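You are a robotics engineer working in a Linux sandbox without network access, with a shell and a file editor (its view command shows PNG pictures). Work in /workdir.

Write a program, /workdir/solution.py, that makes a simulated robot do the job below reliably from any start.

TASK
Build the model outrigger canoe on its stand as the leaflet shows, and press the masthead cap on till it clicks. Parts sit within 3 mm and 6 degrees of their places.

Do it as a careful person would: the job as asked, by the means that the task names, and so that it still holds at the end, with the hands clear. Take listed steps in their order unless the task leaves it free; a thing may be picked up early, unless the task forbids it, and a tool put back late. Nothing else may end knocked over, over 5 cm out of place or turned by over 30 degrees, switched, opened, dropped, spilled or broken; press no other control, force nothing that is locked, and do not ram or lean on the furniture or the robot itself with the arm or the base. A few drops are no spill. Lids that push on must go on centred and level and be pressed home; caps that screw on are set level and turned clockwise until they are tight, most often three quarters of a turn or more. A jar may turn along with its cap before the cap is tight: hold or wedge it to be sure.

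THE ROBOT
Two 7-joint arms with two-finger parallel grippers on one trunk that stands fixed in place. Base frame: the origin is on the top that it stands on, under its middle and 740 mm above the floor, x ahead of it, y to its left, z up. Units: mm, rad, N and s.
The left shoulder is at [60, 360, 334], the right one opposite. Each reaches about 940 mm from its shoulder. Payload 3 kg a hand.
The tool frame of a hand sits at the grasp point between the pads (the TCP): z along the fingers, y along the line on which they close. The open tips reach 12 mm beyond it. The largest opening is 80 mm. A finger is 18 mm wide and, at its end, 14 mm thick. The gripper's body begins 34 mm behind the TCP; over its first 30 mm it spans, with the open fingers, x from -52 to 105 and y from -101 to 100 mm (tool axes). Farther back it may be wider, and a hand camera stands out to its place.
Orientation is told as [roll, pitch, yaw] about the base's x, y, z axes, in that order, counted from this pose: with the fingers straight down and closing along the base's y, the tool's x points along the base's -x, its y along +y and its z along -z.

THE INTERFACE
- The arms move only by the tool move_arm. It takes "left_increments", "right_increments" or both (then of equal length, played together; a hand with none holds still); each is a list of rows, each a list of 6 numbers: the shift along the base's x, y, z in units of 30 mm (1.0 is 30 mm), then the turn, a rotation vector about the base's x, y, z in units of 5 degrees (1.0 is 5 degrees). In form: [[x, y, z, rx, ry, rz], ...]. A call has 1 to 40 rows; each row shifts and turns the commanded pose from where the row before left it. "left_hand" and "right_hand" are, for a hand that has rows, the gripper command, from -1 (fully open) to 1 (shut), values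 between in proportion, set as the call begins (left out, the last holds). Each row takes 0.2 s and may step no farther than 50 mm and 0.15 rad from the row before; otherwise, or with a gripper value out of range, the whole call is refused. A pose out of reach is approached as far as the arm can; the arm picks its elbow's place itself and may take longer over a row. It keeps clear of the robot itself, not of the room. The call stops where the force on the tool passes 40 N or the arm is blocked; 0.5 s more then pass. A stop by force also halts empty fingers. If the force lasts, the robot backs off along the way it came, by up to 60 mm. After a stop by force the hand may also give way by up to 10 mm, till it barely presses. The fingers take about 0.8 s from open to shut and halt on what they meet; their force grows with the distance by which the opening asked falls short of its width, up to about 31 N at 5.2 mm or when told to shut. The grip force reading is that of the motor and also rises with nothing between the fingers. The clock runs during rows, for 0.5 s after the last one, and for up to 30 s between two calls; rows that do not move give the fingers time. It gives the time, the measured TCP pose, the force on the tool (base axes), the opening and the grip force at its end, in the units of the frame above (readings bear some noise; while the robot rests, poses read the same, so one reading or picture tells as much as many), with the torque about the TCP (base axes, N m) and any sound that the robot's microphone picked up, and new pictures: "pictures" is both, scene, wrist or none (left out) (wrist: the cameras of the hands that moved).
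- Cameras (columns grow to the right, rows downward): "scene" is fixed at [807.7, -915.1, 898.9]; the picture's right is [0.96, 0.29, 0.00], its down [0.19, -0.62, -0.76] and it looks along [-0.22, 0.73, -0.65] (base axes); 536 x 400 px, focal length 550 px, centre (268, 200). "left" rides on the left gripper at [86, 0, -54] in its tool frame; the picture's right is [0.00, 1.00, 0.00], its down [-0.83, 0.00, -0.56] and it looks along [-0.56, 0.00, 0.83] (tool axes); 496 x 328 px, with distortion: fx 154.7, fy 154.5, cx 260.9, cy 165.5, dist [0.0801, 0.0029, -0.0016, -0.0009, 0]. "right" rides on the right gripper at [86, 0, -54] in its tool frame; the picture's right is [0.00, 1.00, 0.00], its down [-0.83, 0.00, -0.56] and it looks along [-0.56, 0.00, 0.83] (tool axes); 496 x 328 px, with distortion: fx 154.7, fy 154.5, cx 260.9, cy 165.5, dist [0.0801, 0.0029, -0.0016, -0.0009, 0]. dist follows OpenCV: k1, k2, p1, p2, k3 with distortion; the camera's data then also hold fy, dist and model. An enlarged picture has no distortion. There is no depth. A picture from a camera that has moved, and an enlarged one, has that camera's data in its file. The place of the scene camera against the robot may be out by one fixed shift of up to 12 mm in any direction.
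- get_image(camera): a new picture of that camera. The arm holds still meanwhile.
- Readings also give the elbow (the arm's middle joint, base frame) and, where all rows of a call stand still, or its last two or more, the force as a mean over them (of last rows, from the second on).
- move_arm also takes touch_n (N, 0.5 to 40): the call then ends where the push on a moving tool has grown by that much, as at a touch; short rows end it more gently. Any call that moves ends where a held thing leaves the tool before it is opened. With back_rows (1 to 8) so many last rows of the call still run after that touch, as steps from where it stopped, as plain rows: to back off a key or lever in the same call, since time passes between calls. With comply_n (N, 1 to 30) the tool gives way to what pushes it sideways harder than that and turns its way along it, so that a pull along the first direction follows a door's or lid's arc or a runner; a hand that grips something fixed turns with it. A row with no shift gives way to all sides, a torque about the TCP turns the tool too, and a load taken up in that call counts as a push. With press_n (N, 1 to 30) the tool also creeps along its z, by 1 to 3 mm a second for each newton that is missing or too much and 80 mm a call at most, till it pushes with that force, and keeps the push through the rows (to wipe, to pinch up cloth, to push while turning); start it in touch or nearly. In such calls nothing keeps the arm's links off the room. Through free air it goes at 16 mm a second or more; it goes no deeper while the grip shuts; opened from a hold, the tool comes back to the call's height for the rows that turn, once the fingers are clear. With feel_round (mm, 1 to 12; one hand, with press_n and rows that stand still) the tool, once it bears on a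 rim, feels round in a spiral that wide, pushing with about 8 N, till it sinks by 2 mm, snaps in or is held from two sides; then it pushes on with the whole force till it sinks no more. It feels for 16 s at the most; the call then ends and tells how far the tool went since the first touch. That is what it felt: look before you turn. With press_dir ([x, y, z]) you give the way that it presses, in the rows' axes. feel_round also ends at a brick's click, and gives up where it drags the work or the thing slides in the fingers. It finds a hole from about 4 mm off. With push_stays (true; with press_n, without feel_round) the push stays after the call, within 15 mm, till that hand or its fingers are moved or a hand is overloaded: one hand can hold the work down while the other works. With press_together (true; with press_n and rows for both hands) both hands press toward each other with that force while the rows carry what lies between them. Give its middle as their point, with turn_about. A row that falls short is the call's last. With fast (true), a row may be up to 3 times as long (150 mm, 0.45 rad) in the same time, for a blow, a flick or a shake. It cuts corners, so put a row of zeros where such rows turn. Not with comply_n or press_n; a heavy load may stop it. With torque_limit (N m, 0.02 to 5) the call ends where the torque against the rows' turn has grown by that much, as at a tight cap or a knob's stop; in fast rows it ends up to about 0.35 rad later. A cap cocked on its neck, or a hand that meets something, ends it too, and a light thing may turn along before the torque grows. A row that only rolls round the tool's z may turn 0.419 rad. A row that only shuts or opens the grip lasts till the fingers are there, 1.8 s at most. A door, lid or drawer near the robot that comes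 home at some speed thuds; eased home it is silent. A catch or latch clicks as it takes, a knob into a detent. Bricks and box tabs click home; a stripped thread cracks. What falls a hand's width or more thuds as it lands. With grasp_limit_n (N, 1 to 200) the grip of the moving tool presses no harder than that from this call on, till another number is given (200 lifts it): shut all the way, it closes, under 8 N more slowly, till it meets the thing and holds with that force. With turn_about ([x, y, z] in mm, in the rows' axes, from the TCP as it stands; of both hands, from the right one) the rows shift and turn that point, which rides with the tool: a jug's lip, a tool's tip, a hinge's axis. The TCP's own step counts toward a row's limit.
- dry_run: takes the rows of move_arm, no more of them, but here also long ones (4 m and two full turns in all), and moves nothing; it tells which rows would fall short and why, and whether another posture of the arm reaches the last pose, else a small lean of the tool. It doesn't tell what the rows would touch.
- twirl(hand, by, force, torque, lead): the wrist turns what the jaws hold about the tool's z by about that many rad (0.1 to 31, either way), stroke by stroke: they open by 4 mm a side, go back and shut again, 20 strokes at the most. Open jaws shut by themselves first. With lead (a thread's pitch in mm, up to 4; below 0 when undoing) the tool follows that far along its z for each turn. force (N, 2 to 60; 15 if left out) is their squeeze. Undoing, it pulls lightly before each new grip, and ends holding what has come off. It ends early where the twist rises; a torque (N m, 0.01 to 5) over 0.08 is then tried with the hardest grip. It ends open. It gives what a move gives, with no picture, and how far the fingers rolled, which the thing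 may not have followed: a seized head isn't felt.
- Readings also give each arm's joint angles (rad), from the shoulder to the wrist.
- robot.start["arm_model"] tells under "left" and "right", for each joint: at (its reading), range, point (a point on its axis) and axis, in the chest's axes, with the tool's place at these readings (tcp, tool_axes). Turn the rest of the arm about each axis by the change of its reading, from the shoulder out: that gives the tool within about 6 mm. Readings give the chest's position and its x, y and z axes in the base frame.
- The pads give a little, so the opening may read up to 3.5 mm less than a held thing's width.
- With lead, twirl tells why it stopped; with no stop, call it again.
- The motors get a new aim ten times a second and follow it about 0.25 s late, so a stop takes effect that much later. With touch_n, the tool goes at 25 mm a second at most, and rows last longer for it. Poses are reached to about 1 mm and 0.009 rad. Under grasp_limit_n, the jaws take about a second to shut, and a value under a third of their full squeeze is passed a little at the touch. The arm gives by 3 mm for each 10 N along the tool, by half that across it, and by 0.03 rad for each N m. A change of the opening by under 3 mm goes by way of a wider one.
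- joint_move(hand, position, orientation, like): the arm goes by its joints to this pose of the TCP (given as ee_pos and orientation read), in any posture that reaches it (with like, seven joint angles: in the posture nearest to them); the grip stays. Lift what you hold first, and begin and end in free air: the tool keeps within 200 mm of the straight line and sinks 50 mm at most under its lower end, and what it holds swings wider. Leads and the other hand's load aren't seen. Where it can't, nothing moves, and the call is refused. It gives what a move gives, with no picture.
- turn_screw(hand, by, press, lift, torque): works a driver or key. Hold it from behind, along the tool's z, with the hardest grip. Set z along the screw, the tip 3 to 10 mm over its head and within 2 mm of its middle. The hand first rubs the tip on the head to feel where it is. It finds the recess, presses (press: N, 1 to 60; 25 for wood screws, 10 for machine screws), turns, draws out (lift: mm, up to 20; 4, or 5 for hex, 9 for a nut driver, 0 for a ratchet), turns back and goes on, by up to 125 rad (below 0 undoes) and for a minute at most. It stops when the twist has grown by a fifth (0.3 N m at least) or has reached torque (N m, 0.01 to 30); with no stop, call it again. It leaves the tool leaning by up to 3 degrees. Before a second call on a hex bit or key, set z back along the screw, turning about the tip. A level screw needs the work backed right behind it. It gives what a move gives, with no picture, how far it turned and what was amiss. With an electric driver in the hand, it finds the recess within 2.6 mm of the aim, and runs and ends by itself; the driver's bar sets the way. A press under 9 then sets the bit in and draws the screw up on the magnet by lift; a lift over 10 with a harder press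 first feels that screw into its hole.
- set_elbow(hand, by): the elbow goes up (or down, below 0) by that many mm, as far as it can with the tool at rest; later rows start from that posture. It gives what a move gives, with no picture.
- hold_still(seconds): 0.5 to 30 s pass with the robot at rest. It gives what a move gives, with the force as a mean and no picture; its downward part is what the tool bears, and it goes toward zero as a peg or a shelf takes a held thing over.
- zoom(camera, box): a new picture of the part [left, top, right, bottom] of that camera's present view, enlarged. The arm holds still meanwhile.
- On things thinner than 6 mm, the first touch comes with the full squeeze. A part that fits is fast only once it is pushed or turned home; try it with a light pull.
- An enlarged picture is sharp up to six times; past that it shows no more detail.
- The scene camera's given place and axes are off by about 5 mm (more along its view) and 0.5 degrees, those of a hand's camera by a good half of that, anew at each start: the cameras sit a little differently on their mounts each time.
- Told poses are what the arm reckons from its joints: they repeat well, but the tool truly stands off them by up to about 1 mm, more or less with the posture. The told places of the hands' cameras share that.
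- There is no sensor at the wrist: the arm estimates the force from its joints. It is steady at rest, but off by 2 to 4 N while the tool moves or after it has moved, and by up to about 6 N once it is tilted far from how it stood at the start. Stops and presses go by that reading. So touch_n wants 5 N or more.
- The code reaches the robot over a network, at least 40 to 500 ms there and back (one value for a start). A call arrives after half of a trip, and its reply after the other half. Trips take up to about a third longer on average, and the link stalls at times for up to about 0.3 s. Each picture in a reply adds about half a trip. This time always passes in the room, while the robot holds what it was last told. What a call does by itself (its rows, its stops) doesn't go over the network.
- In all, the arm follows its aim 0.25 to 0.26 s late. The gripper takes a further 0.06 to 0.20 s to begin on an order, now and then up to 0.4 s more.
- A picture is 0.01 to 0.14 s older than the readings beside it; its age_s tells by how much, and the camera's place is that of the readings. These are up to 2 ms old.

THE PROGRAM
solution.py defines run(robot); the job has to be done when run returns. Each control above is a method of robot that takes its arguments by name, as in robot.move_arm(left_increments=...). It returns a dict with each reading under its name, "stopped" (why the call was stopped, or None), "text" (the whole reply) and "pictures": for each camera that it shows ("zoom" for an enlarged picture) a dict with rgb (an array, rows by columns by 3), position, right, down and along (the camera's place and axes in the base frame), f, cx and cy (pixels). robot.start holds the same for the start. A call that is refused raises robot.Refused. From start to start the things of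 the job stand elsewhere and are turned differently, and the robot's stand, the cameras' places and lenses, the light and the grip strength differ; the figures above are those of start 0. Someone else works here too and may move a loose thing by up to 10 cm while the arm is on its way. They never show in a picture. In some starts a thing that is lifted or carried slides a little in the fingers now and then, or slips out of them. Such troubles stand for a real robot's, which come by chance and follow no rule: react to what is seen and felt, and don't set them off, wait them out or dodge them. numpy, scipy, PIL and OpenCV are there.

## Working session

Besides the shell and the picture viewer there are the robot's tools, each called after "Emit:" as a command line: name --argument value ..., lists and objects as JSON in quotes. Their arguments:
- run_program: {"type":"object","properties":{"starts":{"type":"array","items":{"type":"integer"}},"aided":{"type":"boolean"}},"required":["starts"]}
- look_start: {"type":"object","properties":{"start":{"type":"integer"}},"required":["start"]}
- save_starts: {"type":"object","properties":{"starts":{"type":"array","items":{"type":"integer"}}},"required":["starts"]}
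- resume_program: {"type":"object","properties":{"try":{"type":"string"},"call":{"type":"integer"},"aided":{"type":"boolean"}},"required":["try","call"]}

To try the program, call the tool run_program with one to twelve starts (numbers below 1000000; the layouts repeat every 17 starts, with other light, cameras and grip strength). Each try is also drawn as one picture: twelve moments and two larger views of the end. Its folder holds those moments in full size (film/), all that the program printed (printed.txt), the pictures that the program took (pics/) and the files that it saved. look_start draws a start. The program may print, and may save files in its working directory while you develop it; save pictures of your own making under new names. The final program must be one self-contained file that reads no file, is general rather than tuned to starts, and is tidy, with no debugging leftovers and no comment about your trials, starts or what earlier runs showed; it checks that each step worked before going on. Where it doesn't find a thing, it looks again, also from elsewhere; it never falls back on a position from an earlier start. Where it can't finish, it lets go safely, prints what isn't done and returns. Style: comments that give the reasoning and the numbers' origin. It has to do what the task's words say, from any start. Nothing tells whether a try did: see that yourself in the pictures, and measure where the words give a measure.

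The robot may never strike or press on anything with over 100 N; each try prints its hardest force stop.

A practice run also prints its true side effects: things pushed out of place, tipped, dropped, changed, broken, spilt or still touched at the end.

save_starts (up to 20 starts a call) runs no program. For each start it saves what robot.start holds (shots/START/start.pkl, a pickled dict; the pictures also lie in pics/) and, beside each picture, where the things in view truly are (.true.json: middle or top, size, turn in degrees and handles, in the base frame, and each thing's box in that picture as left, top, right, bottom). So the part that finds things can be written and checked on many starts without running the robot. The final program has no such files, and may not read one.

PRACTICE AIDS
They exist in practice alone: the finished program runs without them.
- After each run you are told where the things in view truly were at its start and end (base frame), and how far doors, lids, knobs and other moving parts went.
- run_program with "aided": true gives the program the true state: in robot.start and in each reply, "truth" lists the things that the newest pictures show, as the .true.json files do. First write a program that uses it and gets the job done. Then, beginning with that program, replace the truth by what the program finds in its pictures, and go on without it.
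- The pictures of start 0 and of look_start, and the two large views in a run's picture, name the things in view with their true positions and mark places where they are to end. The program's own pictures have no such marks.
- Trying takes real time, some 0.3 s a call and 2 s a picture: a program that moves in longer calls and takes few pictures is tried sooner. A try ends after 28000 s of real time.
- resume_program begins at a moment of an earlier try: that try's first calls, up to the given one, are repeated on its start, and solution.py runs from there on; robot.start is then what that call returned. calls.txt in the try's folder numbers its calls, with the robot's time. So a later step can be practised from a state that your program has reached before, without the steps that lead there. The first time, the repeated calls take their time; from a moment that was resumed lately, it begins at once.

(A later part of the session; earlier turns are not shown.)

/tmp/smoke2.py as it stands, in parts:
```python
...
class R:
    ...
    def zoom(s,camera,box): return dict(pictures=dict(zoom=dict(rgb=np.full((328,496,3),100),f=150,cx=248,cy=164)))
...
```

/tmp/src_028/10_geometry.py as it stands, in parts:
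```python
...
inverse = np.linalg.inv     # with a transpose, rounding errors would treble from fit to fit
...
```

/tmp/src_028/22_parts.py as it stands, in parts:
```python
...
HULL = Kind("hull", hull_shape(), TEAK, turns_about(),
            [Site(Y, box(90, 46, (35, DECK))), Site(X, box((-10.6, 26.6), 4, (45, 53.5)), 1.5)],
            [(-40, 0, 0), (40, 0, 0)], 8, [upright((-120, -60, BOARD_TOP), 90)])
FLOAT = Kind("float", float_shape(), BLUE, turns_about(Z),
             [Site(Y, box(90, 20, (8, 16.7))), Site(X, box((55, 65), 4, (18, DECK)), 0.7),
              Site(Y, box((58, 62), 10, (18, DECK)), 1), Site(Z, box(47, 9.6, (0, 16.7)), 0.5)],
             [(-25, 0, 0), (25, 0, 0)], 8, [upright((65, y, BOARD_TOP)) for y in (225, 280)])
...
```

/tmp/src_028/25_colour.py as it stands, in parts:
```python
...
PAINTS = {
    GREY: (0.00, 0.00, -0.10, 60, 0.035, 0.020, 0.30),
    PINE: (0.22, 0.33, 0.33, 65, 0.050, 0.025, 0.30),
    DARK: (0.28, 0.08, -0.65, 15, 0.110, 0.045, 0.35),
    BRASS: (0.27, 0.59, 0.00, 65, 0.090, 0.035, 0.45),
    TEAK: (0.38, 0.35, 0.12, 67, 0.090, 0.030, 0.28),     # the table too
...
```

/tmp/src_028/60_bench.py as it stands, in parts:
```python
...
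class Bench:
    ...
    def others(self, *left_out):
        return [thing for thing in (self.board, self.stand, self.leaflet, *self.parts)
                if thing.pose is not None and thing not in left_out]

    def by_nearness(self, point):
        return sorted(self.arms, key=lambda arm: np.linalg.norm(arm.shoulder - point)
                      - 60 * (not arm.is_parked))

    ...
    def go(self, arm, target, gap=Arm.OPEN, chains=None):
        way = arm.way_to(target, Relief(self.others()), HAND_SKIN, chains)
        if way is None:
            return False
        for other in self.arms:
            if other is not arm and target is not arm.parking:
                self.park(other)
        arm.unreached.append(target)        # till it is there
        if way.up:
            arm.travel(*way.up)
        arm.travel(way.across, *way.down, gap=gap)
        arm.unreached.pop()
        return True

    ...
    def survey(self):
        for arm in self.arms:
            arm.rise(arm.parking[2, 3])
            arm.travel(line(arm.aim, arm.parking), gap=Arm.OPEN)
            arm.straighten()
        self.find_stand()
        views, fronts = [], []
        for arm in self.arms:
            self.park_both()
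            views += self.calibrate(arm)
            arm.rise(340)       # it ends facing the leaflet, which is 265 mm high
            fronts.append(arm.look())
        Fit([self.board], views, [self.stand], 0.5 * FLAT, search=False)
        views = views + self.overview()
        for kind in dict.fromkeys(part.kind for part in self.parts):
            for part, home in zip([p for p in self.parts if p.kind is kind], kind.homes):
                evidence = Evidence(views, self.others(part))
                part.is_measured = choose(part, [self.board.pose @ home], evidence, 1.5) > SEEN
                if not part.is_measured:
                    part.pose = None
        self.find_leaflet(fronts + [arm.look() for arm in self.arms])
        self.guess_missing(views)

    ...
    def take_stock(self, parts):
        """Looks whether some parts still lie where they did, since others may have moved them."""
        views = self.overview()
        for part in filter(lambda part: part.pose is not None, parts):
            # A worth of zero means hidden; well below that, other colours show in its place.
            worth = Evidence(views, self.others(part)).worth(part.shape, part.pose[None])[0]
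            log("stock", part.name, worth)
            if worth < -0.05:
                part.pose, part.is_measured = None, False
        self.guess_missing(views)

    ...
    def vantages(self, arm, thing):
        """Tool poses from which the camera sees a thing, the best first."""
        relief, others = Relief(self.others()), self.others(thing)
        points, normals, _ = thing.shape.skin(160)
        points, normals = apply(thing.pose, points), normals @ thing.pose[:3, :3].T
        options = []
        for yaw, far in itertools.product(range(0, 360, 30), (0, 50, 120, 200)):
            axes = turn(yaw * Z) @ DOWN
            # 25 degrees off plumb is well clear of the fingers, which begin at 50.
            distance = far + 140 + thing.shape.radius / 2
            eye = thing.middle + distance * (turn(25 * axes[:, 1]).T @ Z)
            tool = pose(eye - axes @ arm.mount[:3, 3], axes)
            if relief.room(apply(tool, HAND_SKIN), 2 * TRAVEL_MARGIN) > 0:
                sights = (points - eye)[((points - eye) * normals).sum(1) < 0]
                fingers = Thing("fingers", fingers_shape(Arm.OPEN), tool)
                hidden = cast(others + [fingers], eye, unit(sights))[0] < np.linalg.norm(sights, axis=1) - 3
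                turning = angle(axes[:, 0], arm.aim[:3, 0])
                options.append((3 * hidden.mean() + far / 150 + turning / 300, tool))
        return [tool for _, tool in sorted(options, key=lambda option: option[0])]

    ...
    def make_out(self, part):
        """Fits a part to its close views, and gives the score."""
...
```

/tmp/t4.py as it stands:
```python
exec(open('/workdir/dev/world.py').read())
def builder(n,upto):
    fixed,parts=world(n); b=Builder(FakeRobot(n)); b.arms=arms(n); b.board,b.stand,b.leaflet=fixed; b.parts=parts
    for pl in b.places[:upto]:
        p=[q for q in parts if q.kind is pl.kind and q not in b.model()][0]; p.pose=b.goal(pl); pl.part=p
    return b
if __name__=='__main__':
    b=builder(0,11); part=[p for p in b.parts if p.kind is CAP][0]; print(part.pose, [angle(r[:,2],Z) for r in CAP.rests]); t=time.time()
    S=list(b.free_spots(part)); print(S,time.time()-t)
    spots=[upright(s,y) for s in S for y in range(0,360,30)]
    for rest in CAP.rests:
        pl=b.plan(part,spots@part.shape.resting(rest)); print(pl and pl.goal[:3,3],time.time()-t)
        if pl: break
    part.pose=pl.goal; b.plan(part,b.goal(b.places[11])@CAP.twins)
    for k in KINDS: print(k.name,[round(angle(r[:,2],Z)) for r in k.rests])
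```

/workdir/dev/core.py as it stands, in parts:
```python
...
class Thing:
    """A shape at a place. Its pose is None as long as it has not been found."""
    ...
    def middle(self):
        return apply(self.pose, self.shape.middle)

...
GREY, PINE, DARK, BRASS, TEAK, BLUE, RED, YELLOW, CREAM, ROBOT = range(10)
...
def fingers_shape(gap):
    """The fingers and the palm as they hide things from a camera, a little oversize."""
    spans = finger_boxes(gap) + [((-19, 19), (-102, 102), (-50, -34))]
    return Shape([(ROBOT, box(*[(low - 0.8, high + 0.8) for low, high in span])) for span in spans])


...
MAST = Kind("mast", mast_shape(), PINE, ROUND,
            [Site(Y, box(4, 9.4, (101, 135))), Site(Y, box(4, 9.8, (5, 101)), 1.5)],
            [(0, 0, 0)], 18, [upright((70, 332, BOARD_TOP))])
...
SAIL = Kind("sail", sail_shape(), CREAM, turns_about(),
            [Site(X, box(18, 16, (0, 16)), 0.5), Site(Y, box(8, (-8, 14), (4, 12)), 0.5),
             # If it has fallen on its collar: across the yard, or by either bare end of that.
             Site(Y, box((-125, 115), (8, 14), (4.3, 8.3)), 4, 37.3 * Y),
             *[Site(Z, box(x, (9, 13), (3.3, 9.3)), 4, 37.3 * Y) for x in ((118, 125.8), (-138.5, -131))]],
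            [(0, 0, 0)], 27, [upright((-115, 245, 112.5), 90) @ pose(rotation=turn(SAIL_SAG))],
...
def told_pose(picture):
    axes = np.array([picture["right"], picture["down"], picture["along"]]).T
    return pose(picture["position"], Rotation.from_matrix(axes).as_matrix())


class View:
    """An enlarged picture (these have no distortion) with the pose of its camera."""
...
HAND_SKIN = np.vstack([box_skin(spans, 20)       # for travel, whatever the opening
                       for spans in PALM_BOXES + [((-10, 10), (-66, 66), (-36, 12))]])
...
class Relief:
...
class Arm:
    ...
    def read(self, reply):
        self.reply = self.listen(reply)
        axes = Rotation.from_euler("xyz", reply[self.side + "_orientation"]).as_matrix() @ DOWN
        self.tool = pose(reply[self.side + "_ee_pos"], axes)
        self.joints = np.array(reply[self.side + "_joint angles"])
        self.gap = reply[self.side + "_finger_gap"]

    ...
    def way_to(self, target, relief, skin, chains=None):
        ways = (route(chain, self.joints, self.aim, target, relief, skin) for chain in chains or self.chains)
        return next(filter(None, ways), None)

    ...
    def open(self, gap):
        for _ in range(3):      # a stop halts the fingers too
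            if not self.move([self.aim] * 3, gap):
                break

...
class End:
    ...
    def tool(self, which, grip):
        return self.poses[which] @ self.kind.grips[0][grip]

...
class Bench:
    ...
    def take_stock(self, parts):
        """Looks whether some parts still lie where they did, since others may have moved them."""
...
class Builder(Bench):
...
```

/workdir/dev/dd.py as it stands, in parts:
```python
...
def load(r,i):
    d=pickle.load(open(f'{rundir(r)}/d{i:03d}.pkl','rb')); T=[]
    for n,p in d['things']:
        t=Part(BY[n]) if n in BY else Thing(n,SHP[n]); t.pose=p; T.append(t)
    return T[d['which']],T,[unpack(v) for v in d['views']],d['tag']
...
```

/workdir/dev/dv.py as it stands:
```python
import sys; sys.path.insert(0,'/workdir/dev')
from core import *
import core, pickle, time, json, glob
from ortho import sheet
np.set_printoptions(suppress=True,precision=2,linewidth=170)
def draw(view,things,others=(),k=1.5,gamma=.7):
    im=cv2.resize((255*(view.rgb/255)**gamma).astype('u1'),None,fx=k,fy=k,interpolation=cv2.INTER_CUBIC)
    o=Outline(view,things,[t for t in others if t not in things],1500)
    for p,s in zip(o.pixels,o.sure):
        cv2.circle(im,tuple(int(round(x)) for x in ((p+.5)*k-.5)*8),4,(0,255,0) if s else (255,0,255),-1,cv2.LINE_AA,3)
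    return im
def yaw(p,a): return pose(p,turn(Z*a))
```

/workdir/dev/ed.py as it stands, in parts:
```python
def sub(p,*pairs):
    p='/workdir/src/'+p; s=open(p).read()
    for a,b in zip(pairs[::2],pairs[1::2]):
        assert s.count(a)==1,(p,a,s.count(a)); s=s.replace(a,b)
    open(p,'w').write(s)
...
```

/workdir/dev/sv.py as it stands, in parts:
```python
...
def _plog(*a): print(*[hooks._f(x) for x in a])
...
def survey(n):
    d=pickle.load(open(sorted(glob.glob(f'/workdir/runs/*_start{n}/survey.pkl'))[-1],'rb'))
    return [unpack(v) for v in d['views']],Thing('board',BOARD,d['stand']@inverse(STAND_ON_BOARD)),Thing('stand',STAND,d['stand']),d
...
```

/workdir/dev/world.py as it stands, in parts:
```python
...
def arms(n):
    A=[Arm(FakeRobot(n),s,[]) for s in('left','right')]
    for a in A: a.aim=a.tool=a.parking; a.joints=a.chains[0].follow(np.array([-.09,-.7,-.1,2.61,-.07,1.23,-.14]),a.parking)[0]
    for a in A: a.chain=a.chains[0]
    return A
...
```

```bash
cd /workdir; python3 - <<'E'
import glob,json,cv2,numpy as np
run='031_start39686'
num=lambda f:int(f.split('/')[-1].split('_')[0])
fs=sorted(glob.glob(f'/workdir/runs/{run}/pics/*zoom.png'),key=num)
zs=[l.split() for l in open(f'/workdir/runs/{run}/calls.txt') if 'zoom' in l]
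ims=[]
for f,z in zip(fs,zs):
    if 1060<float(z[1])<1215 or 409<float(z[1])<411 or 70<float(z[1])<88:
        j=json.load(open(f[:-3]+'json')); p=[round(v) for v in j['position']]
        if p[1]<-400: continue
        print(num(f),z[0],z[1],p,[round(v,1) for v in j['right']],[round(v,2) for v in j['along']])
        ims.append(cv2.putText(cv2.resize(cv2.imread(f),(300,200),interpolation=cv2.INTER_AREA),f'{num(f)} {z[1]}',(3,14),0,.5,(255,255,255)))
ims=ims[:35]
while len(ims)%5: ims.append(ims[0]*0)
cv2.imwrite('pics/a.png',np.vstack([np.hstack(ims[i:i+5]) for i in range(0,len(ims),5)]))
E
awk '$2>1070 && $2<1180' runs/031_start39686/calls.txt | sed 's/ s / /' | paste - - - - - - 
```

```text
61 50 72.4 [661, -52, 394] [-0.5, -0.9, 0.0] [-0.49, 0.28, -0.83]
66 54 81.4 [304, 430, 423] [0.0, 1.0, 0.0] [0.56, -0.0, -0.83]
67 55 81.5 [304, 430, 423] [0.0, 1.0, 0.0] [0.56, -0.0, -0.83]
68 56 81.6 [304, 430, 423] [0.0, 1.0, 0.0] [0.56, -0.0, -0.83]
69 57 81.7 [304, 430, 423] [0.0, 1.0, 0.0] [0.56, -0.0, -0.83]
76 63 85.1 [304, 430, 423] [0.0, 1.0, 0.0] [0.56, -0.0, -0.83]
288 253 409.5 [303, 430, 422] [0.0, 1.0, -0.0] [0.56, -0.0, -0.83]
289 254 409.6 [303, 430, 422] [0.0, 1.0, -0.0] [0.56, -0.0, -0.83]
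290 255 409.7 [303, 430, 422] [0.0, 1.0, -0.0] [0.56, -0.0, -0.83]
291 256 409.8 [303, 430, 422] [0.0, 1.0, -0.0] [0.56, -0.0, -0.83]
728 675 1064.8 [494, -125, 239] [-0.0, 1.0, -0.0] [0.56, -0.0, -0.83]
733 680 1077.2 [131, 513, 351] [-0.0, 1.0, 0.0] [0.56, 0.0, -0.83]
736 683 1082.5 [292, 350, 350] [-1.0, -0.0, -0.0] [-0.0, 0.56, -0.83]
737 684 1086.6 [292, 350, 350] [-1.0, -0.0, -0.0] [-0.0, 0.56, -0.83]
741 688 1099.8 [305, 244, 351] [-0.9, -0.5, 0.0] [-0.28, 0.48, -0.83]
744 691 1105.3 [366, 465, 351] [0.5, -0.9, 0.0] [-0.49, -0.28, -0.82]
748 694 1112.9 [395, 527, 278] [0.5, -0.9, 0.0] [-0.49, -0.28, -0.82]
751 697 1118.3 [363, 323, 351] [-0.9, -0.5, 0.0] [-0.28, 0.49, -0.83]
754 700 1127.6 [394, 397, 279] [-0.5, -0.9, -0.0] [-0.48, 0.28, -0.83]
757 703 1133.1 [366, 602, 351] [0.9, -0.5, 0.0] [-0.28, -0.49, -0.83]
761 707 1145.1 [304, 430, 422] [0.0, 1.0, -0.0] [0.56, -0.0, -0.83]
762 708 1145.4 [304, 430, 422] [0.0, 1.0, -0.0] [0.56, -0.0, -0.83]
763 709 1145.5 [304, 430, 422] [0.0, 1.0, -0.0] [0.56, -0.0, -0.83]
764 710 1145.6 [304, 430, 422] [0.0, 1.0, -0.0] [0.56, -0.0, -0.83]
772 718 1156.1 [544, 335, 181] [0.0, 1.0, -0.0] [0.56, -0.0, -0.83]
775 721 1161.3 [620, 257, 182] [-1.0, -0.0, -0.0] [0.0, 0.56, -0.83]
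781 726 1177.7 [230, 664, 345] [1.0, 0.0, -0.0] [0.0, -0.57, -0.82]
784 729 1186.1 [309, 360, 345] [-0.9, -0.5, 0.0] [-0.29, 0.49, -0.82]
787 732 1199.0 [726, 252, 164] [-0.9, -0.5, 0.0] [-0.29, 0.49, -0.83]
790 735 1204.9 [611, 320, 165] [-0.0, 1.0, 0.0] [0.56, 0.01, -0.83]
676 1070.2 move_arm	677 1072.1 joint_move	678 1076.1 move_arm	679 1077.2 hold_still	680 1077.2 zoom	681 1081.4 move_arm
682 1082.4 hold_still	683 1082.5 zoom	684 1086.6 zoom	685 1096.7 move_arm	686 1098.6 move_arm	687 1099.7 hold_still
688 1099.8 zoom	689 1104.2 move_arm	690 1105.2 hold_still	691 1105.3 zoom	692 1111.8 move_arm	693 1112.8 hold_still
694 1112.9 zoom	695 1117.2 move_arm	696 1118.3 hold_still	697 1118.3 zoom	698 1126.5 move_arm	699 1127.6 hold_still
700 1127.6 zoom	701 1131.9 move_arm	702 1133.0 hold_still	703 1133.1 zoom	704 1142.7 move_arm	705 1144.0 joint_move
706 1145.0 hold_still	707 1145.1 zoom	708 1145.4 zoom	709 1145.5 zoom	710 1145.6 zoom	711 1146.7 hold_still
712 1146.8 zoom	713 1146.9 zoom	714 1147.0 zoom	715 1147.1 zoom	716 1155.0 move_arm	717 1156.0 hold_still
718 1156.1 zoom	719 1160.2 move_arm	720 1161.3 hold_still	721 1161.3 zoom	722 1171.8 move_arm	723 1173.2 move_arm
724 1176.5 move_arm	725 1177.6 hold_still	726 1177.7 zoom			
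```

View /workdir/pics/a.png

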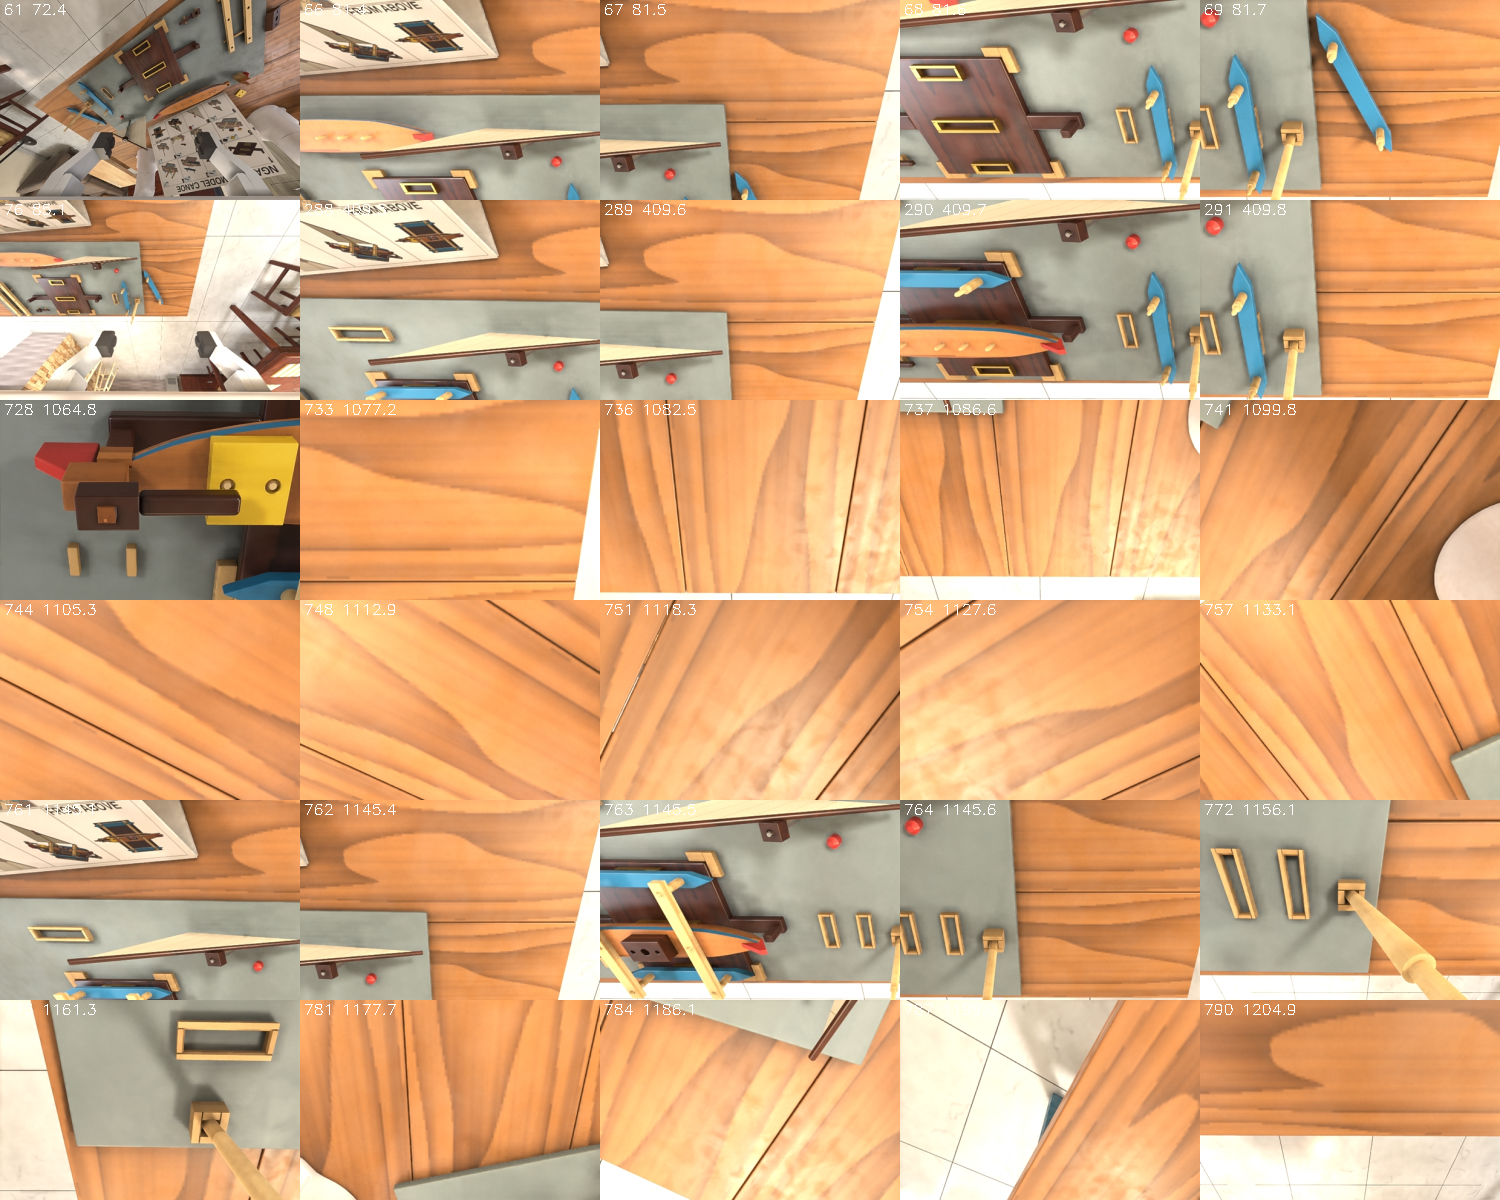

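```bash
cd /workdir; cat dev/sv.py | head -50; cat src/25_colour.py; cat src/35_search.py; grep -n "class View" -A48 src/30_vision.py; grep -n "self.others(\|bench.others(" src/*.py | wc -l; cat src/40_room.py | sed -n 1,79p | grep -n "class Relief" -A30
```

```text
exec(open('/workdir/dev/dv.py').read())
import hooks, lay
def _plog(*a): print(*[hooks._f(x) for x in a])
core.log=_plog
def unpack(d): return View(d,d['pose'],d['grey'],[Thing('f',fingers_shape(round(g)),p) for g,p in d['hands']]+[Thing(n,{k.name:k for k in KINDS}[n].shape,p) for n,p in d.get('load',[])],d['station'])
def survey(n):
    d=pickle.load(open(sorted(glob.glob(f'/workdir/runs/*_start{n}/survey.pkl'))[-1],'rb'))
    return [unpack(v) for v in d['views']],Thing('board',BOARD,d['stand']@inverse(STAND_ON_BOARD)),Thing('stand',STAND,d['stand']),d
KINDS=[HULL,SAIL,MAST,FLOAT,FLOAT,BOOM,BOOM,RUDDER,TILLER,BLOCK,SEAT,CAP]
# ----------------------------------------------------------------------------------------------
# Colour. Light and cameras differ, so every colour is taken relative to the grey of the board.
# ----------------------------------------------------------------------------------------------

# For each paint, as sampled from pictures: redness log(R/G), yellowness log(G/B), log brightness;
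# the direction (degrees) in which shade and gloss spread the first two; the spreads along and
# across that direction, and that of the brightness.
PAINTS = {
    GREY: (0.00, 0.00, -0.10, 60, 0.035, 0.020, 0.30),
    PINE: (0.22, 0.33, 0.33, 65, 0.050, 0.025, 0.30),
    DARK: (0.28, 0.08, -0.65, 15, 0.110, 0.045, 0.35),
    BRASS: (0.27, 0.59, 0.00, 65, 0.090, 0.035, 0.45),
    TEAK: (0.38, 0.35, 0.12, 67, 0.090, 0.030, 0.28),     # the table too
    BLUE: (-0.54, -0.24, -0.35, 15, 0.110, 0.040, 0.30),
    RED: (0.95, 0.05, -0.20, 0, 0.170, 0.065, 0.30),
    YELLOW: (0.22, 1.03, 0.30, 90, 0.170, 0.050, 0.40),
    CREAM: (0.11, 0.10, 0.40, 55, 0.050, 0.028, 0.28),    # sailcloth and paper
}


def tones(rgb):
    """Redness, yellowness and brightness. The 12 keeps the grain of dark pixels in bounds."""
    r, g, b = np.moveaxis(np.log(np.asarray(rgb, np.float32) + 12), -1, 0)
    return np.stack([r - g, g - b, (r + g) / 2], -1)


def paint_chances(rgb, grey):
    """For each paint, a picture of the chance that a pixel shows it."""
    red, yellow, bright = np.moveaxis(tones(rgb) - tones(grey), -1, 0)
    densities = []
    for a, b, light, way, along, across, shade in PAINTS.values():
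        c, s = np.float32([np.cos(np.radians(way)), np.sin(np.radians(way))])
        distance = ((((red - a) * c + (yellow - b) * s) / along) ** 2
                    + (((yellow - b) * c - (red - a) * s) / across) ** 2
                    + ((bright - light) / shade) ** 2)
        densities.append((1 + distance / 5) ** -4 / (along * across * shade))   # Student's t
    # The constant stands for all colours that are not in the table.
    return np.array(densities) / (sum(densities) + 0.5)


# ----------------------------------------------------------------------------------------------
# Finding things whose place is not known.
# ----------------------------------------------------------------------------------------------

def from_above(view, image, points):
    """What an image of a view shows at points, and whether the view takes them in."""
    pixels, depth = view.project(points)
    return lookup(image, pixels), view.shows(pixels) & (depth > 20)


def cover(view, solids, grow=0):
    """A mask of the pixels that (pose, solid) pairs take up."""
    mask = np.zeros(view.size[::-1], np.uint8)
    for where, solid in solids:
        pixels, depth = view.project(apply(where, solid.points))
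        if depth.max() > 20:
            cv2.fillConvexPoly(mask, cv2.convexHull(np.rint(pixels).astype(np.int32)), 1)
    return cv2.dilate(mask, np.ones((2 * grow + 1,) * 2, np.uint8)) > 0


def find_board(views):
    """A rough pose of the board: a grey oblong on brown wood, with the dark stand to one side."""
    cell = 6
    ticks = np.arange(-120, 121) * cell
    grid = np.stack(np.meshgrid(ticks + 500, ticks, BOARD_TOP, indexing="ij"), -1)[:, :, 0]
    total, count = 0.0, 1e-3
    for view in views:
        hidden = cover(view, [(hand.pose, s) for hand in view.hands for s in hand.shape.solids], 3)
        image = np.dstack([tones(cv2.blur(view.rgb, (3, 3))), hidden])
        seen, inside = from_above(view, image.astype(np.float32), grid)
        weight = (inside * (1 - seen[..., 3]))[..., None]
        total, count = total + weight * seen[..., :3], count + weight
    mosaic = np.where(count > 0.5, total / count, total.sum((0, 1)) / count.sum())

    rim = np.stack(np.meshgrid(ticks[88:-88], ticks[54:-54], 0, indexing="ij"), -1)[:, :, 0]
    eye, things = 1e5 * Z, [Thing("", BOARD, np.eye(4)), Thing("", STAND, STAND_ON_BOARD)]
    paints = cast(things, eye, unit(rim.reshape(-1, 3) - eye))[1]
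    template = np.float32([PAINTS.get(p, PAINTS[TEAK])[:3] for p in paints]).reshape(rim.shape)

    matches, trust = [], np.float32([1, 1, 0.5])    # shade changes brightness more than hue
    for yaw in range(0, 360, 3):
        spin = cv2.getRotationMatrix2D((120, 120), -yaw, 1)
        turned = cv2.warpAffine(np.float32(mosaic), spin, (241, 241), borderMode=cv2.BORDER_REPLICATE)
        likeness = cv2.matchTemplate(turned * trust, template * trust, cv2.TM_CCOEFF_NORMED)
        best = np.unravel_index(likeness.argmax(), likeness.shape)
        offset = (best - (np.array(likeness.shape) - 1) / 2) * cell
        matches.append((likeness.max(), upright((500, 0, 0), yaw) @ pose((*offset, 0))))
    return max(matches, key=lambda match: match[0])[1]


class Evidence:
    """Where the views show paints that the things already known do not account for."""

    UNSURE = 0.25       # the worth of a place that a view does not show

    def __init__(self, views, known):
        self.views, self.known = views, known

    @functools.lru_cache(maxsize=48)
    def image(self, view, paint):
        solids = [(t.pose, s) for t in self.known + view.hands for s in t.shape.solids]
        # The drawings on the leaflet have every paint, and the table has that of the hull.
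        explained = cover(view, [(where, s) for where, s in solids
                                 if s.paint in (paint, ROBOT) or s is LEAFLET.solids[0]], 3)
        if paint == TEAK:
            explained |= ~cover(view, solids)
        hidden = cover(view, [(where, s) for where, s in solids if s.paint != GREY])
        likeness = np.maximum(view.likeness(paint), self.UNSURE * hidden)
        return np.uint8(255 * np.where(explained, self.UNSURE, likeness) + 0.5)

    def at(self, view, paint, points):
        seen, inside = from_above(view, self.image(view, paint), points)
        return np.where(inside, seen / 255 - self.UNSURE, 0), inside

    def spots(self, kind, relief, middle, reach, count):
        """The places within reach of middle where most of the kind's paint shows."""
        ticks = [np.arange(m - r, m + r, 3) for m, r in zip(middle, reach)]
        grid = np.stack(np.meshgrid(*ticks, 0, indexing="ij"), -1)[:, :, 0]
        grid[..., 2] = relief.under(grid, -8) + 10
        seen, inside = np.sum([self.at(view, kind.paint, grid) for view in self.views], 0)
        worth = cv2.GaussianBlur(seen / (inside + 1), (0, 0), 1 + kind.shape.radius / 50)
        for _ in range(count):
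            spot = grid[np.unravel_index(worth.argmax(), worth.shape)]
            worth[np.linalg.norm(grid - spot, axis=2) < 10 + kind.shape.radius] = -1
            yield spot - 10 * Z

    def worth(self, shape, poses):
        """For each pose, how much of the right colours the shape covers in the views, less the wrong."""
        points, normals, paints = shape.skin(160)
        placed = apply(poses, points)
        facing = normals @ np.swapaxes(poses[:, :3, :3], 1, 2)
        total, count = np.zeros(len(poses)), len(points) / 2
        for view in self.showing(placed[0]):
            area = (unit(view.eye - placed) * facing).sum(2).clip(0)
            for paint in np.unique(paints):
                seen, inside = self.at(view, paint, placed[:, paints == paint])
                total += (seen * area[:, paints == paint]).sum(1)
                count += inside.sum(1).mean()
        return 4 * total / count    # on average a body shows a quarter of its surface

    def rules_out(self, part):
        """Whether a part would be sunk into the table or into something else, by more than a peg is."""
        points = part.shape.skin(160)[0]
        off_keys = np.linalg.norm(points[:, None] - part.kind.keys, axis=2).min(1) > part.kind.depth + 5
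        points = apply(part.pose, points[off_keys])
        return (points[:, 2] < -4).any() or any(thing.shape.touches(apply(inverse(thing.pose), points), -4)
                                                for thing in self.known if thing.is_measured)

    def showing(self, points):
        """The views that take in most of these points, the sharpest one last."""
        views = [v for v in self.views if v.shows(v.project(points)[0]).mean() > 0.3]
        return sorted(views, key=lambda v: v.f / v.project(points)[1].mean())

    def climb(self, shape, poses, spread):
        """Goes from the best of some poses to ever better ones. Gives the best with its worth."""
        random = np.random.default_rng(0)
        for share in (1, 0.6, 0.35, 0.2, 0.1):
            best = poses[np.argsort(-self.worth(shape, poses))[:8]]
            poses = np.vstack([best, strewn(shape, best, random.normal(size=(160, 6)) * spread * share)])
        worth = self.worth(shape, poses)
        return worth.max(), poses[worth.argmax()]


def strewn(shape, poses, steps):
    """For each step, one of the poses, shifted and turned about the shape's middle (base axes)."""
    poses = np.resize(poses, (len(steps), 4, 4))
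    middles = poses[:, :3, 3] + poses[:, :3, :3] @ shape.middle + steps[:, :3]
    poses[:, :3, :3] = turn(steps[:, 3:]) @ poses[:, :3, :3]
    poses[:, :3, 3] = middles - poses[:, :3, :3] @ shape.middle
    return poses


def ways_to_lie(kind, spot, evidence, may_lean=False):
    """Likely poses of a part near a spot, each with the worth of its colours, the best first."""
    shape, reach, matches = kind.shape, 4 + kind.shape.radius / 4, []
    high, tilt, count = (30 + shape.radius / 3, 50, 3000) if may_lean else (0, 0, 500)
    anyhow = np.random.default_rng(0).uniform((-reach, -reach, 0, -tilt, -tilt, -180),
                                              (reach, reach, high, tilt, tilt, 180), (count, 6))
    spread = (reach / 3, reach / 3, 8 * may_lean, 12 * may_lean, 12 * may_lean, 12)
    for rest in kind.rests:
        _, laid = evidence.climb(shape, strewn(shape, pose(spot) @ shape.resting(rest), anyhow), spread)
        # Colour alone hardly tells one end from another.
        for turned in strewn(shape, laid, np.outer((0, 90, 180, 270), np.r_[0, 0, 0, Z])):
            matches.append(evidence.climb(shape, turned[None], spread))
    found = []
    for worth, where in sorted(matches, key=lambda match: -match[0]):
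        if all(np.abs(difference(kind.twin_of(other, where), where)).max() > 6 for _, other in found):
            found.append((worth, where))
    return found


def slack(shape, mm):
    """The spread of a pose by which a shape's outline is about mm off: most along its length."""
    half = np.ptp(shape.corners, axis=0) / 2
    return mm * np.r_[np.maximum(1, half / 60), np.minimum(np.degrees((half @ half - half ** 2) ** -0.5), 4)]


def choose(part, guesses, evidence, mm, is_bare=True):
    """Fits a part from each guess, leaves it at the best, and gives that fit's score."""
    results = []
    for guess in guesses:
        part.pose = guess
        views = evidence.showing(part.corners)[-4:]
        if views:
            fit = Fit([part], views, evidence.known, slack(part.shape, mm))
            colour = evidence.worth(part.shape, part.pose[None])[0]
            # Any spar fits the edges of a known one, but then it accounts for no more pine.
            is_false = evidence.rules_out(part) or (part.kind.paint == PINE and colour < 0.04)
            score = fit.score - 0.35 * (is_bare and is_false)
            # Of two poses that are borne out alike, the one that explains more edges is right.
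            results.append((score + colour / 3 + np.log(fit.count + 1) / 8, score, part.pose))
            log("  guess", part.name, part.middle, part.pose[:3, 2], score, fit.count, colour)
    if not results:
        return 0.0
    _, score, part.pose = max(results, key=lambda result: result[0])
    return score


13:class View:
14-    """An enlarged picture (these have no distortion) with the pose of its camera."""
15-
16-    def __init__(self, picture, where, grey=None, hands=(), station=None):
17-        self.pose = where
18-        self.f = picture["f"]
19-        self.centre = np.array([picture["cx"], picture["cy"]]) - 0.5    # pixel 0 spans 0 to 1
20-        self.rgb = np.asarray(picture["rgb"], np.uint8)
21-        self.size = np.array(self.rgb.shape[1::-1])
22-        self.grey = grey            # the colour of the grey board in this camera
23-        self.hands = list(hands)    # fingers that may hide something
24-        self.station = station      # pictures taken without moving in between share one
25-
26-    @property
27-    def eye(self):
28-        return self.pose[:3, 3]
29-
30-    def project(self, points):
31-        local = apply(inverse(self.pose), points)
32-        depth = np.maximum(local[..., 2], 1.0)
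33-        return local[..., :2] * (self.f / depth)[..., None] + self.centre, depth
34-
35-    def rays(self, pixels):
36-        local = np.c_[(np.reshape(pixels, (-1, 2)) - self.centre) / self.f,
37-                      np.ones(np.size(pixels) // 2)]
38-        return unit(local @ self.pose[:3, :3].T)
39-
40-    def shows(self, pixels, border=0):
41-        return ((pixels >= border) & (pixels <= self.size - 1 - border)).all(-1)
42-
43-    def flow(self, points, frame):
44-        """How pixels move (n, 2, 6) when their points are nudged in frame."""
45-        local = apply(inverse(self.pose), points)
46-        axes = self.pose[:3, :3].T
47-        slope = axes[None, :2] - (local[:, :2] / local[:, 2:])[..., None] * axes[2]
48-        slope *= (self.f / local[:, 2])[:, None, None]
49-        lever = np.radians(np.cross((points - frame[:3, 3])[:, None], slope))
50-        return np.concatenate([slope @ frame[:3, :3], lever @ frame[:3, :3]], 2)
51-
52-    # What is worked out from a picture takes megabytes, so only the latest results are kept.
53-
54-    @functools.lru_cache(maxsize=4)
55-    def smooth(self):
56-        """Squares of pixel values go with the light; blurring those leaves edges where they are."""
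57-        return np.sqrt(cv2.GaussianBlur(np.float32(self.rgb) ** 2, (0, 0), 0.7))
58-
59-    @functools.lru_cache(maxsize=18)
60-    def paints(self):
61-        return np.uint8(255 * paint_chances(self.smooth(), self.grey))
19
53:class Relief:
54-    CORNER, SIZE = np.array([-200, -1000]), (1300, 2000)    # covers all that the arms can reach
55-
56-    def __init__(self, things):
57-        self.heights, self.padded = np.zeros(self.SIZE, np.float32), {}
58-        for thing in things:
59-            for shape in (BOARD, BEYOND) if thing.shape is BOARD else (thing.shape,):
60-                for low, patch in footprint(shape, thing.pose.tobytes()):
61-                    x, y = low - self.CORNER
62-                    area = self.heights[x:x + patch.shape[0], y:y + patch.shape[1]]
63-                    if area.shape == patch.shape:
64-                        np.maximum(area, patch, out=area)
65-
66-    def under(self, points, margin):
67-        """The highest ground within margin of points; with a margin below zero, the lowest."""
68-        if margin not in self.padded:
69-            window = np.ones((2 * abs(margin) + 1,) * 2, np.uint8)
70-            self.padded[margin] = (cv2.dilate if margin > 0 else cv2.erode)(self.heights, window)
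71-        x, y = (np.clip(points[..., k] - self.CORNER[k] + 0.5, 0, self.SIZE[k] - 1).astype(int)
72-                for k in (0, 1))
73-        return self.padded[margin][x, y]
74-
75-    def room(self, points, margin):
76-        """How far points could sink and still keep the margin (below zero: they are too low)."""
77-        return (points[..., 2] - self.under(points, margin)).min(-1) - margin
78-
79-
```

```bash
cd /workdir; cat > /tmp/rp.py <<'E'
# replays the saved pictures of a try through the survey
exec(open('/workdir/dev/sv.py').read())
import json
core.dump=lambda *a:None
run=sys.argv[1]; D=f'/workdir/runs/{run}/pics/'
num=lambda f:int(f.split('/')[-1].split('_')[0])
fs=sorted(glob.glob(D+'*zoom.png'),key=num)
def pic(f):
    j=json.load(open(f[:-3]+'json')); j['rgb']=cv2.imread(f)[...,::-1].copy(); return j
class Rb: pass
r=Rb(); r.start=pickle.load(open('/workdir/shots/8/start.pkl','rb'))
b=Builder(r); it=iter(fs)
for a in b.arms:
    a.m0=a.mount
    def look(points=None,load=None,a=a):
        f=next(it); p=pic(f); t=told_pose(p)@inverse(a.m0)
        if np.abs(t-a.tool).max()>.5: a.station=object()
        a.tool=a.aim=t
        return View(p,a.tool@a.mount,a.grey,[Thing("fingers", fingers_shape(80), a.tool)],a.station)
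    a.look=look; a.travel=a.rise=a.straighten=lambda *x,**k:None
b.park=lambda a:None
core.log=lambda *a:_plog(*a) if ('guess' not in a[0] or a[1] in('mast','sail')) else None
b.survey()
print([(p.name,p.is_measured,None if p.pose is None else p.middle.round()) for p in b.parts])
if len(sys.argv)>2:
    it=iter([f for f in fs if num(f)>=int(sys.argv[2])]); b.take_stock([p for p in b.parts if p.kind not in (HULL,FLOAT)])
    print([(p.name,p.is_measured,None if p.pose is None else p.middle.round()) for p in b.parts])
E
time timeout 200 python3 /tmp/rp.py 031_start39686 288 2>&1 | cut -c1-900 | tail -50
```

```text
board 0.73 868 (503.7 10.9 -0.00)
mount (-1.12 0.00 1.55 -0.06 -0.12 -0.04 0.78 1.71 -0.02) (560.4 9.46 24.0) 4
mount (0.64 -1.22 5.69 -0.37 -0.03 -0.04 1.57 3.57 -0.11) (560.6 9.77 24.0) 4
  guess sail (387.0 254.2 114.0) (-0.05 -0.06 1.00) 0.97 456 0.22
  guess mast (574.4 342.1 93.2) (0.00 -0.00 1.00) 0.47 83 0.02
leaflet (206.5 -6.52 132.5) (0.01 -0.04 3.73) [0.67 0.67 0.67 0.68 0.69 0.69 0.87 0.87 0.87 0.88 0.88 0.88 0.88 0.88]
leads float [[0.44 (523.1 421.9 28.5)] [0.37 (527.8 425.3 28.5)]]
  guess mast (395.2 56.3 57.5) (-0.07 1.00 0.01) 0.26 96 0.18
  guess mast (398.4 -3.05 59.0) (0.06 -1.00 0.00) 0.27 224 0.14
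  guess mast (228.2 525.2 4.54) (-0.08 1.00 -0.00) 0.43 48 0.11
  guess mast (634.8 21.4 29.7) (0.07 1.00 -0.01) -0.20 360 0.03
leads mast [[0.06 (392.6 56.2 58.7)] [0.04 (395.6 -4.17 58.7)] [0.09 (226.1 524.9 4.84)] [-0.01 (633.5 21.8 28.8)]]
leads mast block [[0.19 (513.1 -360.4 9.00)] [0.37 (512.9 -360.2 9.00)] [0.03 (451.4 383.6 24.0)]]
leads seat [[0.76 (272.5 -269.0 4.50)]]
leads cap [[0.33 (434.5 269.8 19.5)]]
[('sail', True, array([387., 254., 114.])), ('hull', True, array([384., -48.,  40.])), ('float', False, array([523., 422.,  28.])), ('float', True, array([572., 289.,  41.])), ('mast', np.False_, array([226., 525.,   5.])), ('boom', np.True_, array([ 575., -246.,   23.])), ('boom', np.True_, array([ 575., -296.,   23.])), ('rudder', True, array([ 375., -266.,   50.])), ('mast block', False, array([ 513., -360.,    9.])), ('tiller', True, array([ 636., -150.,   25.])), ('seat', False, array([ 273., -269.,    4.])), ('cap', False, array([435., 270.,  19.]))]
stock sail 0.06
stock mast 0.47
stock boom 0.45
stock boom 0.42
stock rudder 0.30
stock mast block 0.46
stock tiller 0.50
stock seat 0.77
stock cap 0.13
[('sail', True, array([387., 254., 114.])), ('hull', True, array([384., -48.,  40.])), ('float', False, array([523., 422.,  28.])), ('float', True, array([572., 289.,  41.])), ('mast', np.False_, array([226., 525.,   5.])), ('boom', np.True_, array([ 575., -246.,   23.])), ('boom', np.True_, array([ 575., -296.,   23.])), ('rudder', True, array([ 375., -266.,   50.])), ('mast block', False, array([ 513., -360.,    9.])), ('tiller', True, array([ 636., -150.,   25.])), ('seat', False, array([ 273., -269.,    4.])), ('cap', False, array([435., 270.,  19.]))]
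real	0m56.024s
user	0m54.947s
sys	0m0.704s
```

```bash
cd /workdir; cp -r src /tmp/src_031; python3 - <<'E'
exec(open('dev/ed.py').read())
sub('25_colour.py','''    densities = []
''','''    # In bright light the red of yellowish paints is cut off. It is made up to what pine has.
    red = np.where(rgb[..., 0] > 245, np.maximum(red, np.minimum(2 / 3 * yellow, PAINTS[PINE][0])), red)
    densities = []
''')
sub('60_bench.py','''    def by_nearness(self, point):''','''    def tall_parts(self):
        """Those that reach up into the hand's way, as long as they may still stand in their holders."""
        return [part for part in self.parts if part.kind in (MAST, SAIL) and not part.was_lifted]

    def hazards(self):
        """What an empty hand keeps clear of. That a tall part was not made out does not mean it is gone."""
        return Relief(self.others() + [Thing("", part.shape, self.board.pose @ part.kind.homes[0])
                                       for part in self.tall_parts() if not part.is_measured])

    def by_nearness(self, point):''',
'''arm.way_to(target, Relief(self.others()), HAND_SKIN, chains)''','''arm.way_to(target, self.hazards(), HAND_SKIN, chains)''',
'''relief, others = Relief(self.others()), self.others(thing)''','''relief, others = self.hazards(), self.others(thing)''',
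'''                if not part.is_measured:
                    part.pose = None
        self.find_leaflet''','''                if not part.is_measured:    # a tall one stays an obstacle till it is looked at closely
                    part.pose = self.board.pose @ home if part in self.tall_parts() else None
        self.find_leaflet''',
'''            if worth < -0.05:
''','''            if worth < -0.05 and part not in self.tall_parts():
''')
E
./build.sh; python3 dev/final.py; grep -n "paint_chances" src/*.py; cat >> /tmp/rp.py <<'E'
if len(sys.argv)>3:
    it=iter([f for f in fs if num(f)>=int(sys.argv[3])]); m=b.parts[4]; m.views=[b.arms[0].look(),b.arms[0].look()]; print('close',b.make_out(m),m.middle)
E
(timeout 200 python3 /tmp/rp.py 031_start39686 288 772 2>&1 | cut -c1-200 | tail -32 > /tmp/o1) & (timeout 150 python3 /tmp/rp.py 031_start238146 2>&1 | cut -c1-700 | tail -9 > /tmp/o2) ; wait; cat /tmp/o1 /tmp/o2
```

```text
undefined set()
never read set() set()
long [] 2478 lines
src/25_colour.py:27:def paint_chances(rgb, grey):
src/30_vision.py:61:        return np.uint8(255 * paint_chances(self.smooth(), self.grey))
  guess mast (628.4 397.8 26.5) (-0.55 -0.68 -0.49) -0.07 139 0.36
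  guess mast (626.4 399.5 27.3) (0.57 0.80 0.19) 0.36 187 0.26
  guess mast (618.3 381.4 38.9) (-0.13 -0.39 -0.91) -0.13 127 0.26
  guess mast (623.2 378.7 58.3) (-0.35 -0.38 -0.85) -0.11 149 0.21
  guess mast (575.7 348.0 92.3) (-0.07 0.12 0.99) 0.73 170 0.16
  guess mast (575.9 348.2 92.2) (-0.07 0.12 0.99) 0.73 170 0.17
  guess mast (575.7 348.1 92.5) (-0.08 0.11 0.99) 0.74 169 0.16
  guess mast (578.9 350.5 88.9) (-0.11 0.11 0.99) 0.36 182 0.17
  guess mast (566.5 334.8 73.5) (-0.17 0.02 0.98) -0.15 95 -0.02
  guess mast (578.9 351.3 92.8) (-0.13 0.05 0.99) 0.57 180 0.16
  guess mast (575.8 348.0 92.0) (-0.07 0.13 0.99) 0.75 167 0.16
  guess mast (575.4 347.3 89.1) (-0.09 0.12 0.99) 0.73 163 0.17
  guess mast (568.8 344.5 85.2) (-0.19 -0.09 0.98) 0.37 130 0.09
  guess mast (575.7 347.4 89.3) (-0.06 0.13 0.99) 0.74 162 0.19
  guess mast (577.1 348.8 89.5) (-0.07 0.14 0.99) 0.43 175 0.19
  guess mast (570.2 342.6 87.2) (-0.22 -0.02 0.98) 0.62 117 0.11
  guess mast (575.7 348.1 92.2) (-0.07 0.12 0.99) 0.75 171 0.16
  guess mast (575.5 348.0 92.4) (-0.07 0.12 0.99) 0.75 172 0.16
  guess mast (575.4 347.7 91.8) (-0.06 0.13 0.99) 0.55 167 0.17
  guess mast (576.6 348.8 92.0) (-0.08 0.11 0.99) 0.67 173 0.17
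  guess mast (575.8 348.0 92.5) (-0.07 0.13 0.99) 0.73 167 0.17
  guess mast (575.9 348.3 92.1) (-0.08 0.12 0.99) 0.72 172 0.17
  guess mast (561.9 347.2 96.1) (-0.18 -0.13 0.97) 0.46 85 0.10
  guess mast (575.7 348.1 92.0) (-0.07 0.13 0.99) 0.76 173 0.17
  guess mast (575.7 346.5 85.4) (-0.06 0.15 0.99) 0.71 163 0.16
  guess mast (575.3 347.1 92.1) (-0.05 0.15 0.99) 0.72 170 0.18
  guess mast (572.9 343.0 81.3) (-0.13 0.02 0.99) 0.33 158 0.11
  guess mast (572.9 344.6 81.4) (-0.15 0.05 0.99) 0.32 170 0.11
  guess mast (575.8 348.1 92.1) (-0.07 0.12 0.99) 0.73 165 0.17
  guess mast (575.8 348.2 92.1) (-0.07 0.12 0.99) 0.73 167 0.18
  guess mast (578.7 345.6 64.4) (0.06 -0.13 -0.99) 0.28 149 0.16
close 0.7263352870941162 [575.84 348.18  92.09]
mount (-0.98 -1.89 0.35 -0.30 -0.09 -0.02 1.22 0.71 0.05) (610.0 -40.2 24.0) 4
mount (-0.05 1.30 -2.50 -0.18 -0.09 -0.05 0.62 0.12 -0.14) (610.6 -39.5 24.0) 4
  guess sail (436.5 204.8 114.3) (-0.05 -0.07 1.00) 0.99 733 0.28
  guess mast (624.5 292.0 93.2) (-0.00 -0.00 1.00) 0.92 100 0.31
leaflet (250.1 -72.5 132.5) (0.01 -0.03 6.28) [0.64 0.64 0.66 0.66 0.66 0.66 0.95 0.95 0.95 0.95 0.95 0.95 0.95 0.95]
leads mast block [[0.54 (427.8 -393.6 21.0)] [0.36 (432.1 -392.5 9.00)]]
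leads seat [[0.40 (638.7 -244.7 16.5)]]
leads cap [[0.22 (698.0 333.3 7.50)]]
[('sail', True, array([436., 205., 114.])), ('hull', True, array([435., -97.,  41.])), ('float', True, array([621., 184.,  41.])), ('float', True, array([621., 239.,  41.])), ('mast', np.True_, array([625., 292.,  93.])), ('boom', np.True_, array([ 626., -294.,   24.])), ('boom', np.True_, array([ 626., -343.,   24.])), ('rudder', True, array([ 425., -315.,   50.])), ('mast block', False, array([ 428., -394.,   21.])), ('tiller', True, array([ 686., -199.,   25.])), ('seat', False, array([ 639., -245.,   16.])), ('cap', False, array([698., 333.,   8.]))]
```

```bash
cd /workdir; (timeout 200 python3 /tmp/rp.py 031_start39686 288 2>&1 | cut -c1-200 | grep -v "^\[" > /tmp/o1) & (timeout 150 python3 /tmp/smoke.py 8 2>&1 | tail -4 > /tmp/o2) ; wait; cat /tmp/o1 /tmp/o2; diff solution.py dev/final_031.py; cp solution.py dev/final_032.py
```

```text
board 0.73 862 (503.7 11.0 -0.00)
mount (-1.11 0.02 1.58 -0.05 -0.12 -0.04 0.77 1.73 -0.02) (560.4 9.44 24.0) 4
mount (0.66 -1.18 5.67 -0.37 -0.03 -0.05 1.49 3.55 -0.16) (560.6 9.79 24.0) 4
  guess sail (387.0 254.2 114.0) (-0.05 -0.06 1.00) 0.97 455 0.23
  guess mast (574.4 342.1 93.3) (0.00 -0.00 1.00) 0.94 83 0.27
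leaflet (206.5 -6.55 132.5) (0.02 -0.03 3.73) [0.67 0.67 0.68 0.68 0.69 0.71 0.87 0.88 0.88 0.88 0.88 0.88 0.88 0.88]
leads float [[0.47 (522.9 422.3 28.5)] [0.46 (522.6 422.8 28.5)]]
leads mast block [[0.19 (512.9 -360.3 9.00)] [0.22 (512.8 -360.1 9.00)] [0.03 (461.9 390.5 16.0)]]
leads seat [[0.76 (272.5 -269.0 4.50)]]
leads cap [[0.33 (434.5 269.8 19.5)]]
stock sail 0.07
stock mast -0.05
stock boom 0.45
stock boom 0.42
stock rudder 0.30
stock mast block 0.46
stock tiller 0.50
stock seat 0.78
stock cap 0.13
the hand has no room to grip the seat
[] 479.39999999998133
TROUBLE the hand has no room to grip the seat
573,574d572
<     # In bright light the red of yellowish paints is cut off. It is made up to what pine has.
<     red = np.where(rgb[..., 0] > 245, np.maximum(red, np.minimum(2 / 3 * yellow, PAINTS[PINE][0])), red)
1615,1623d1612
<     def tall_parts(self):
<         """Those that reach up into the hand's way, as long as they may still stand in their holders."""
<         return [part for part in self.parts if part.kind in (MAST, SAIL) and not part.was_lifted]
< 
<     def hazards(self):
<         """What an empty hand keeps clear of. That a tall part was not made out does not mean it is gone."""
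<         return Relief(self.others() + [Thing("", part.shape, self.board.pose @ part.kind.homes[0])
<                                        for part in self.tall_parts() if not part.is_measured])
< 
1631c1620
<         way = arm.way_to(target, self.hazards(), HAND_SKIN, chains)
---
>         way = arm.way_to(target, Relief(self.others()), HAND_SKIN, chains)
1703,1704c1692,1693
<                 if not part.is_measured:    # a tall one stays an obstacle till it is looked at closely
<                     part.pose = self.board.pose @ home if part in self.tall_parts() else None
---
>                 if not part.is_measured:
>                     part.pose = None
1718c1707
<             if worth < -0.05 and part not in self.tall_parts():
---
>             if worth < -0.05:
1802c1791
<         relief, others = self.hazards(), self.others(thing)
---
>         relief, others = Relief(self.others()), self.others(thing)
```

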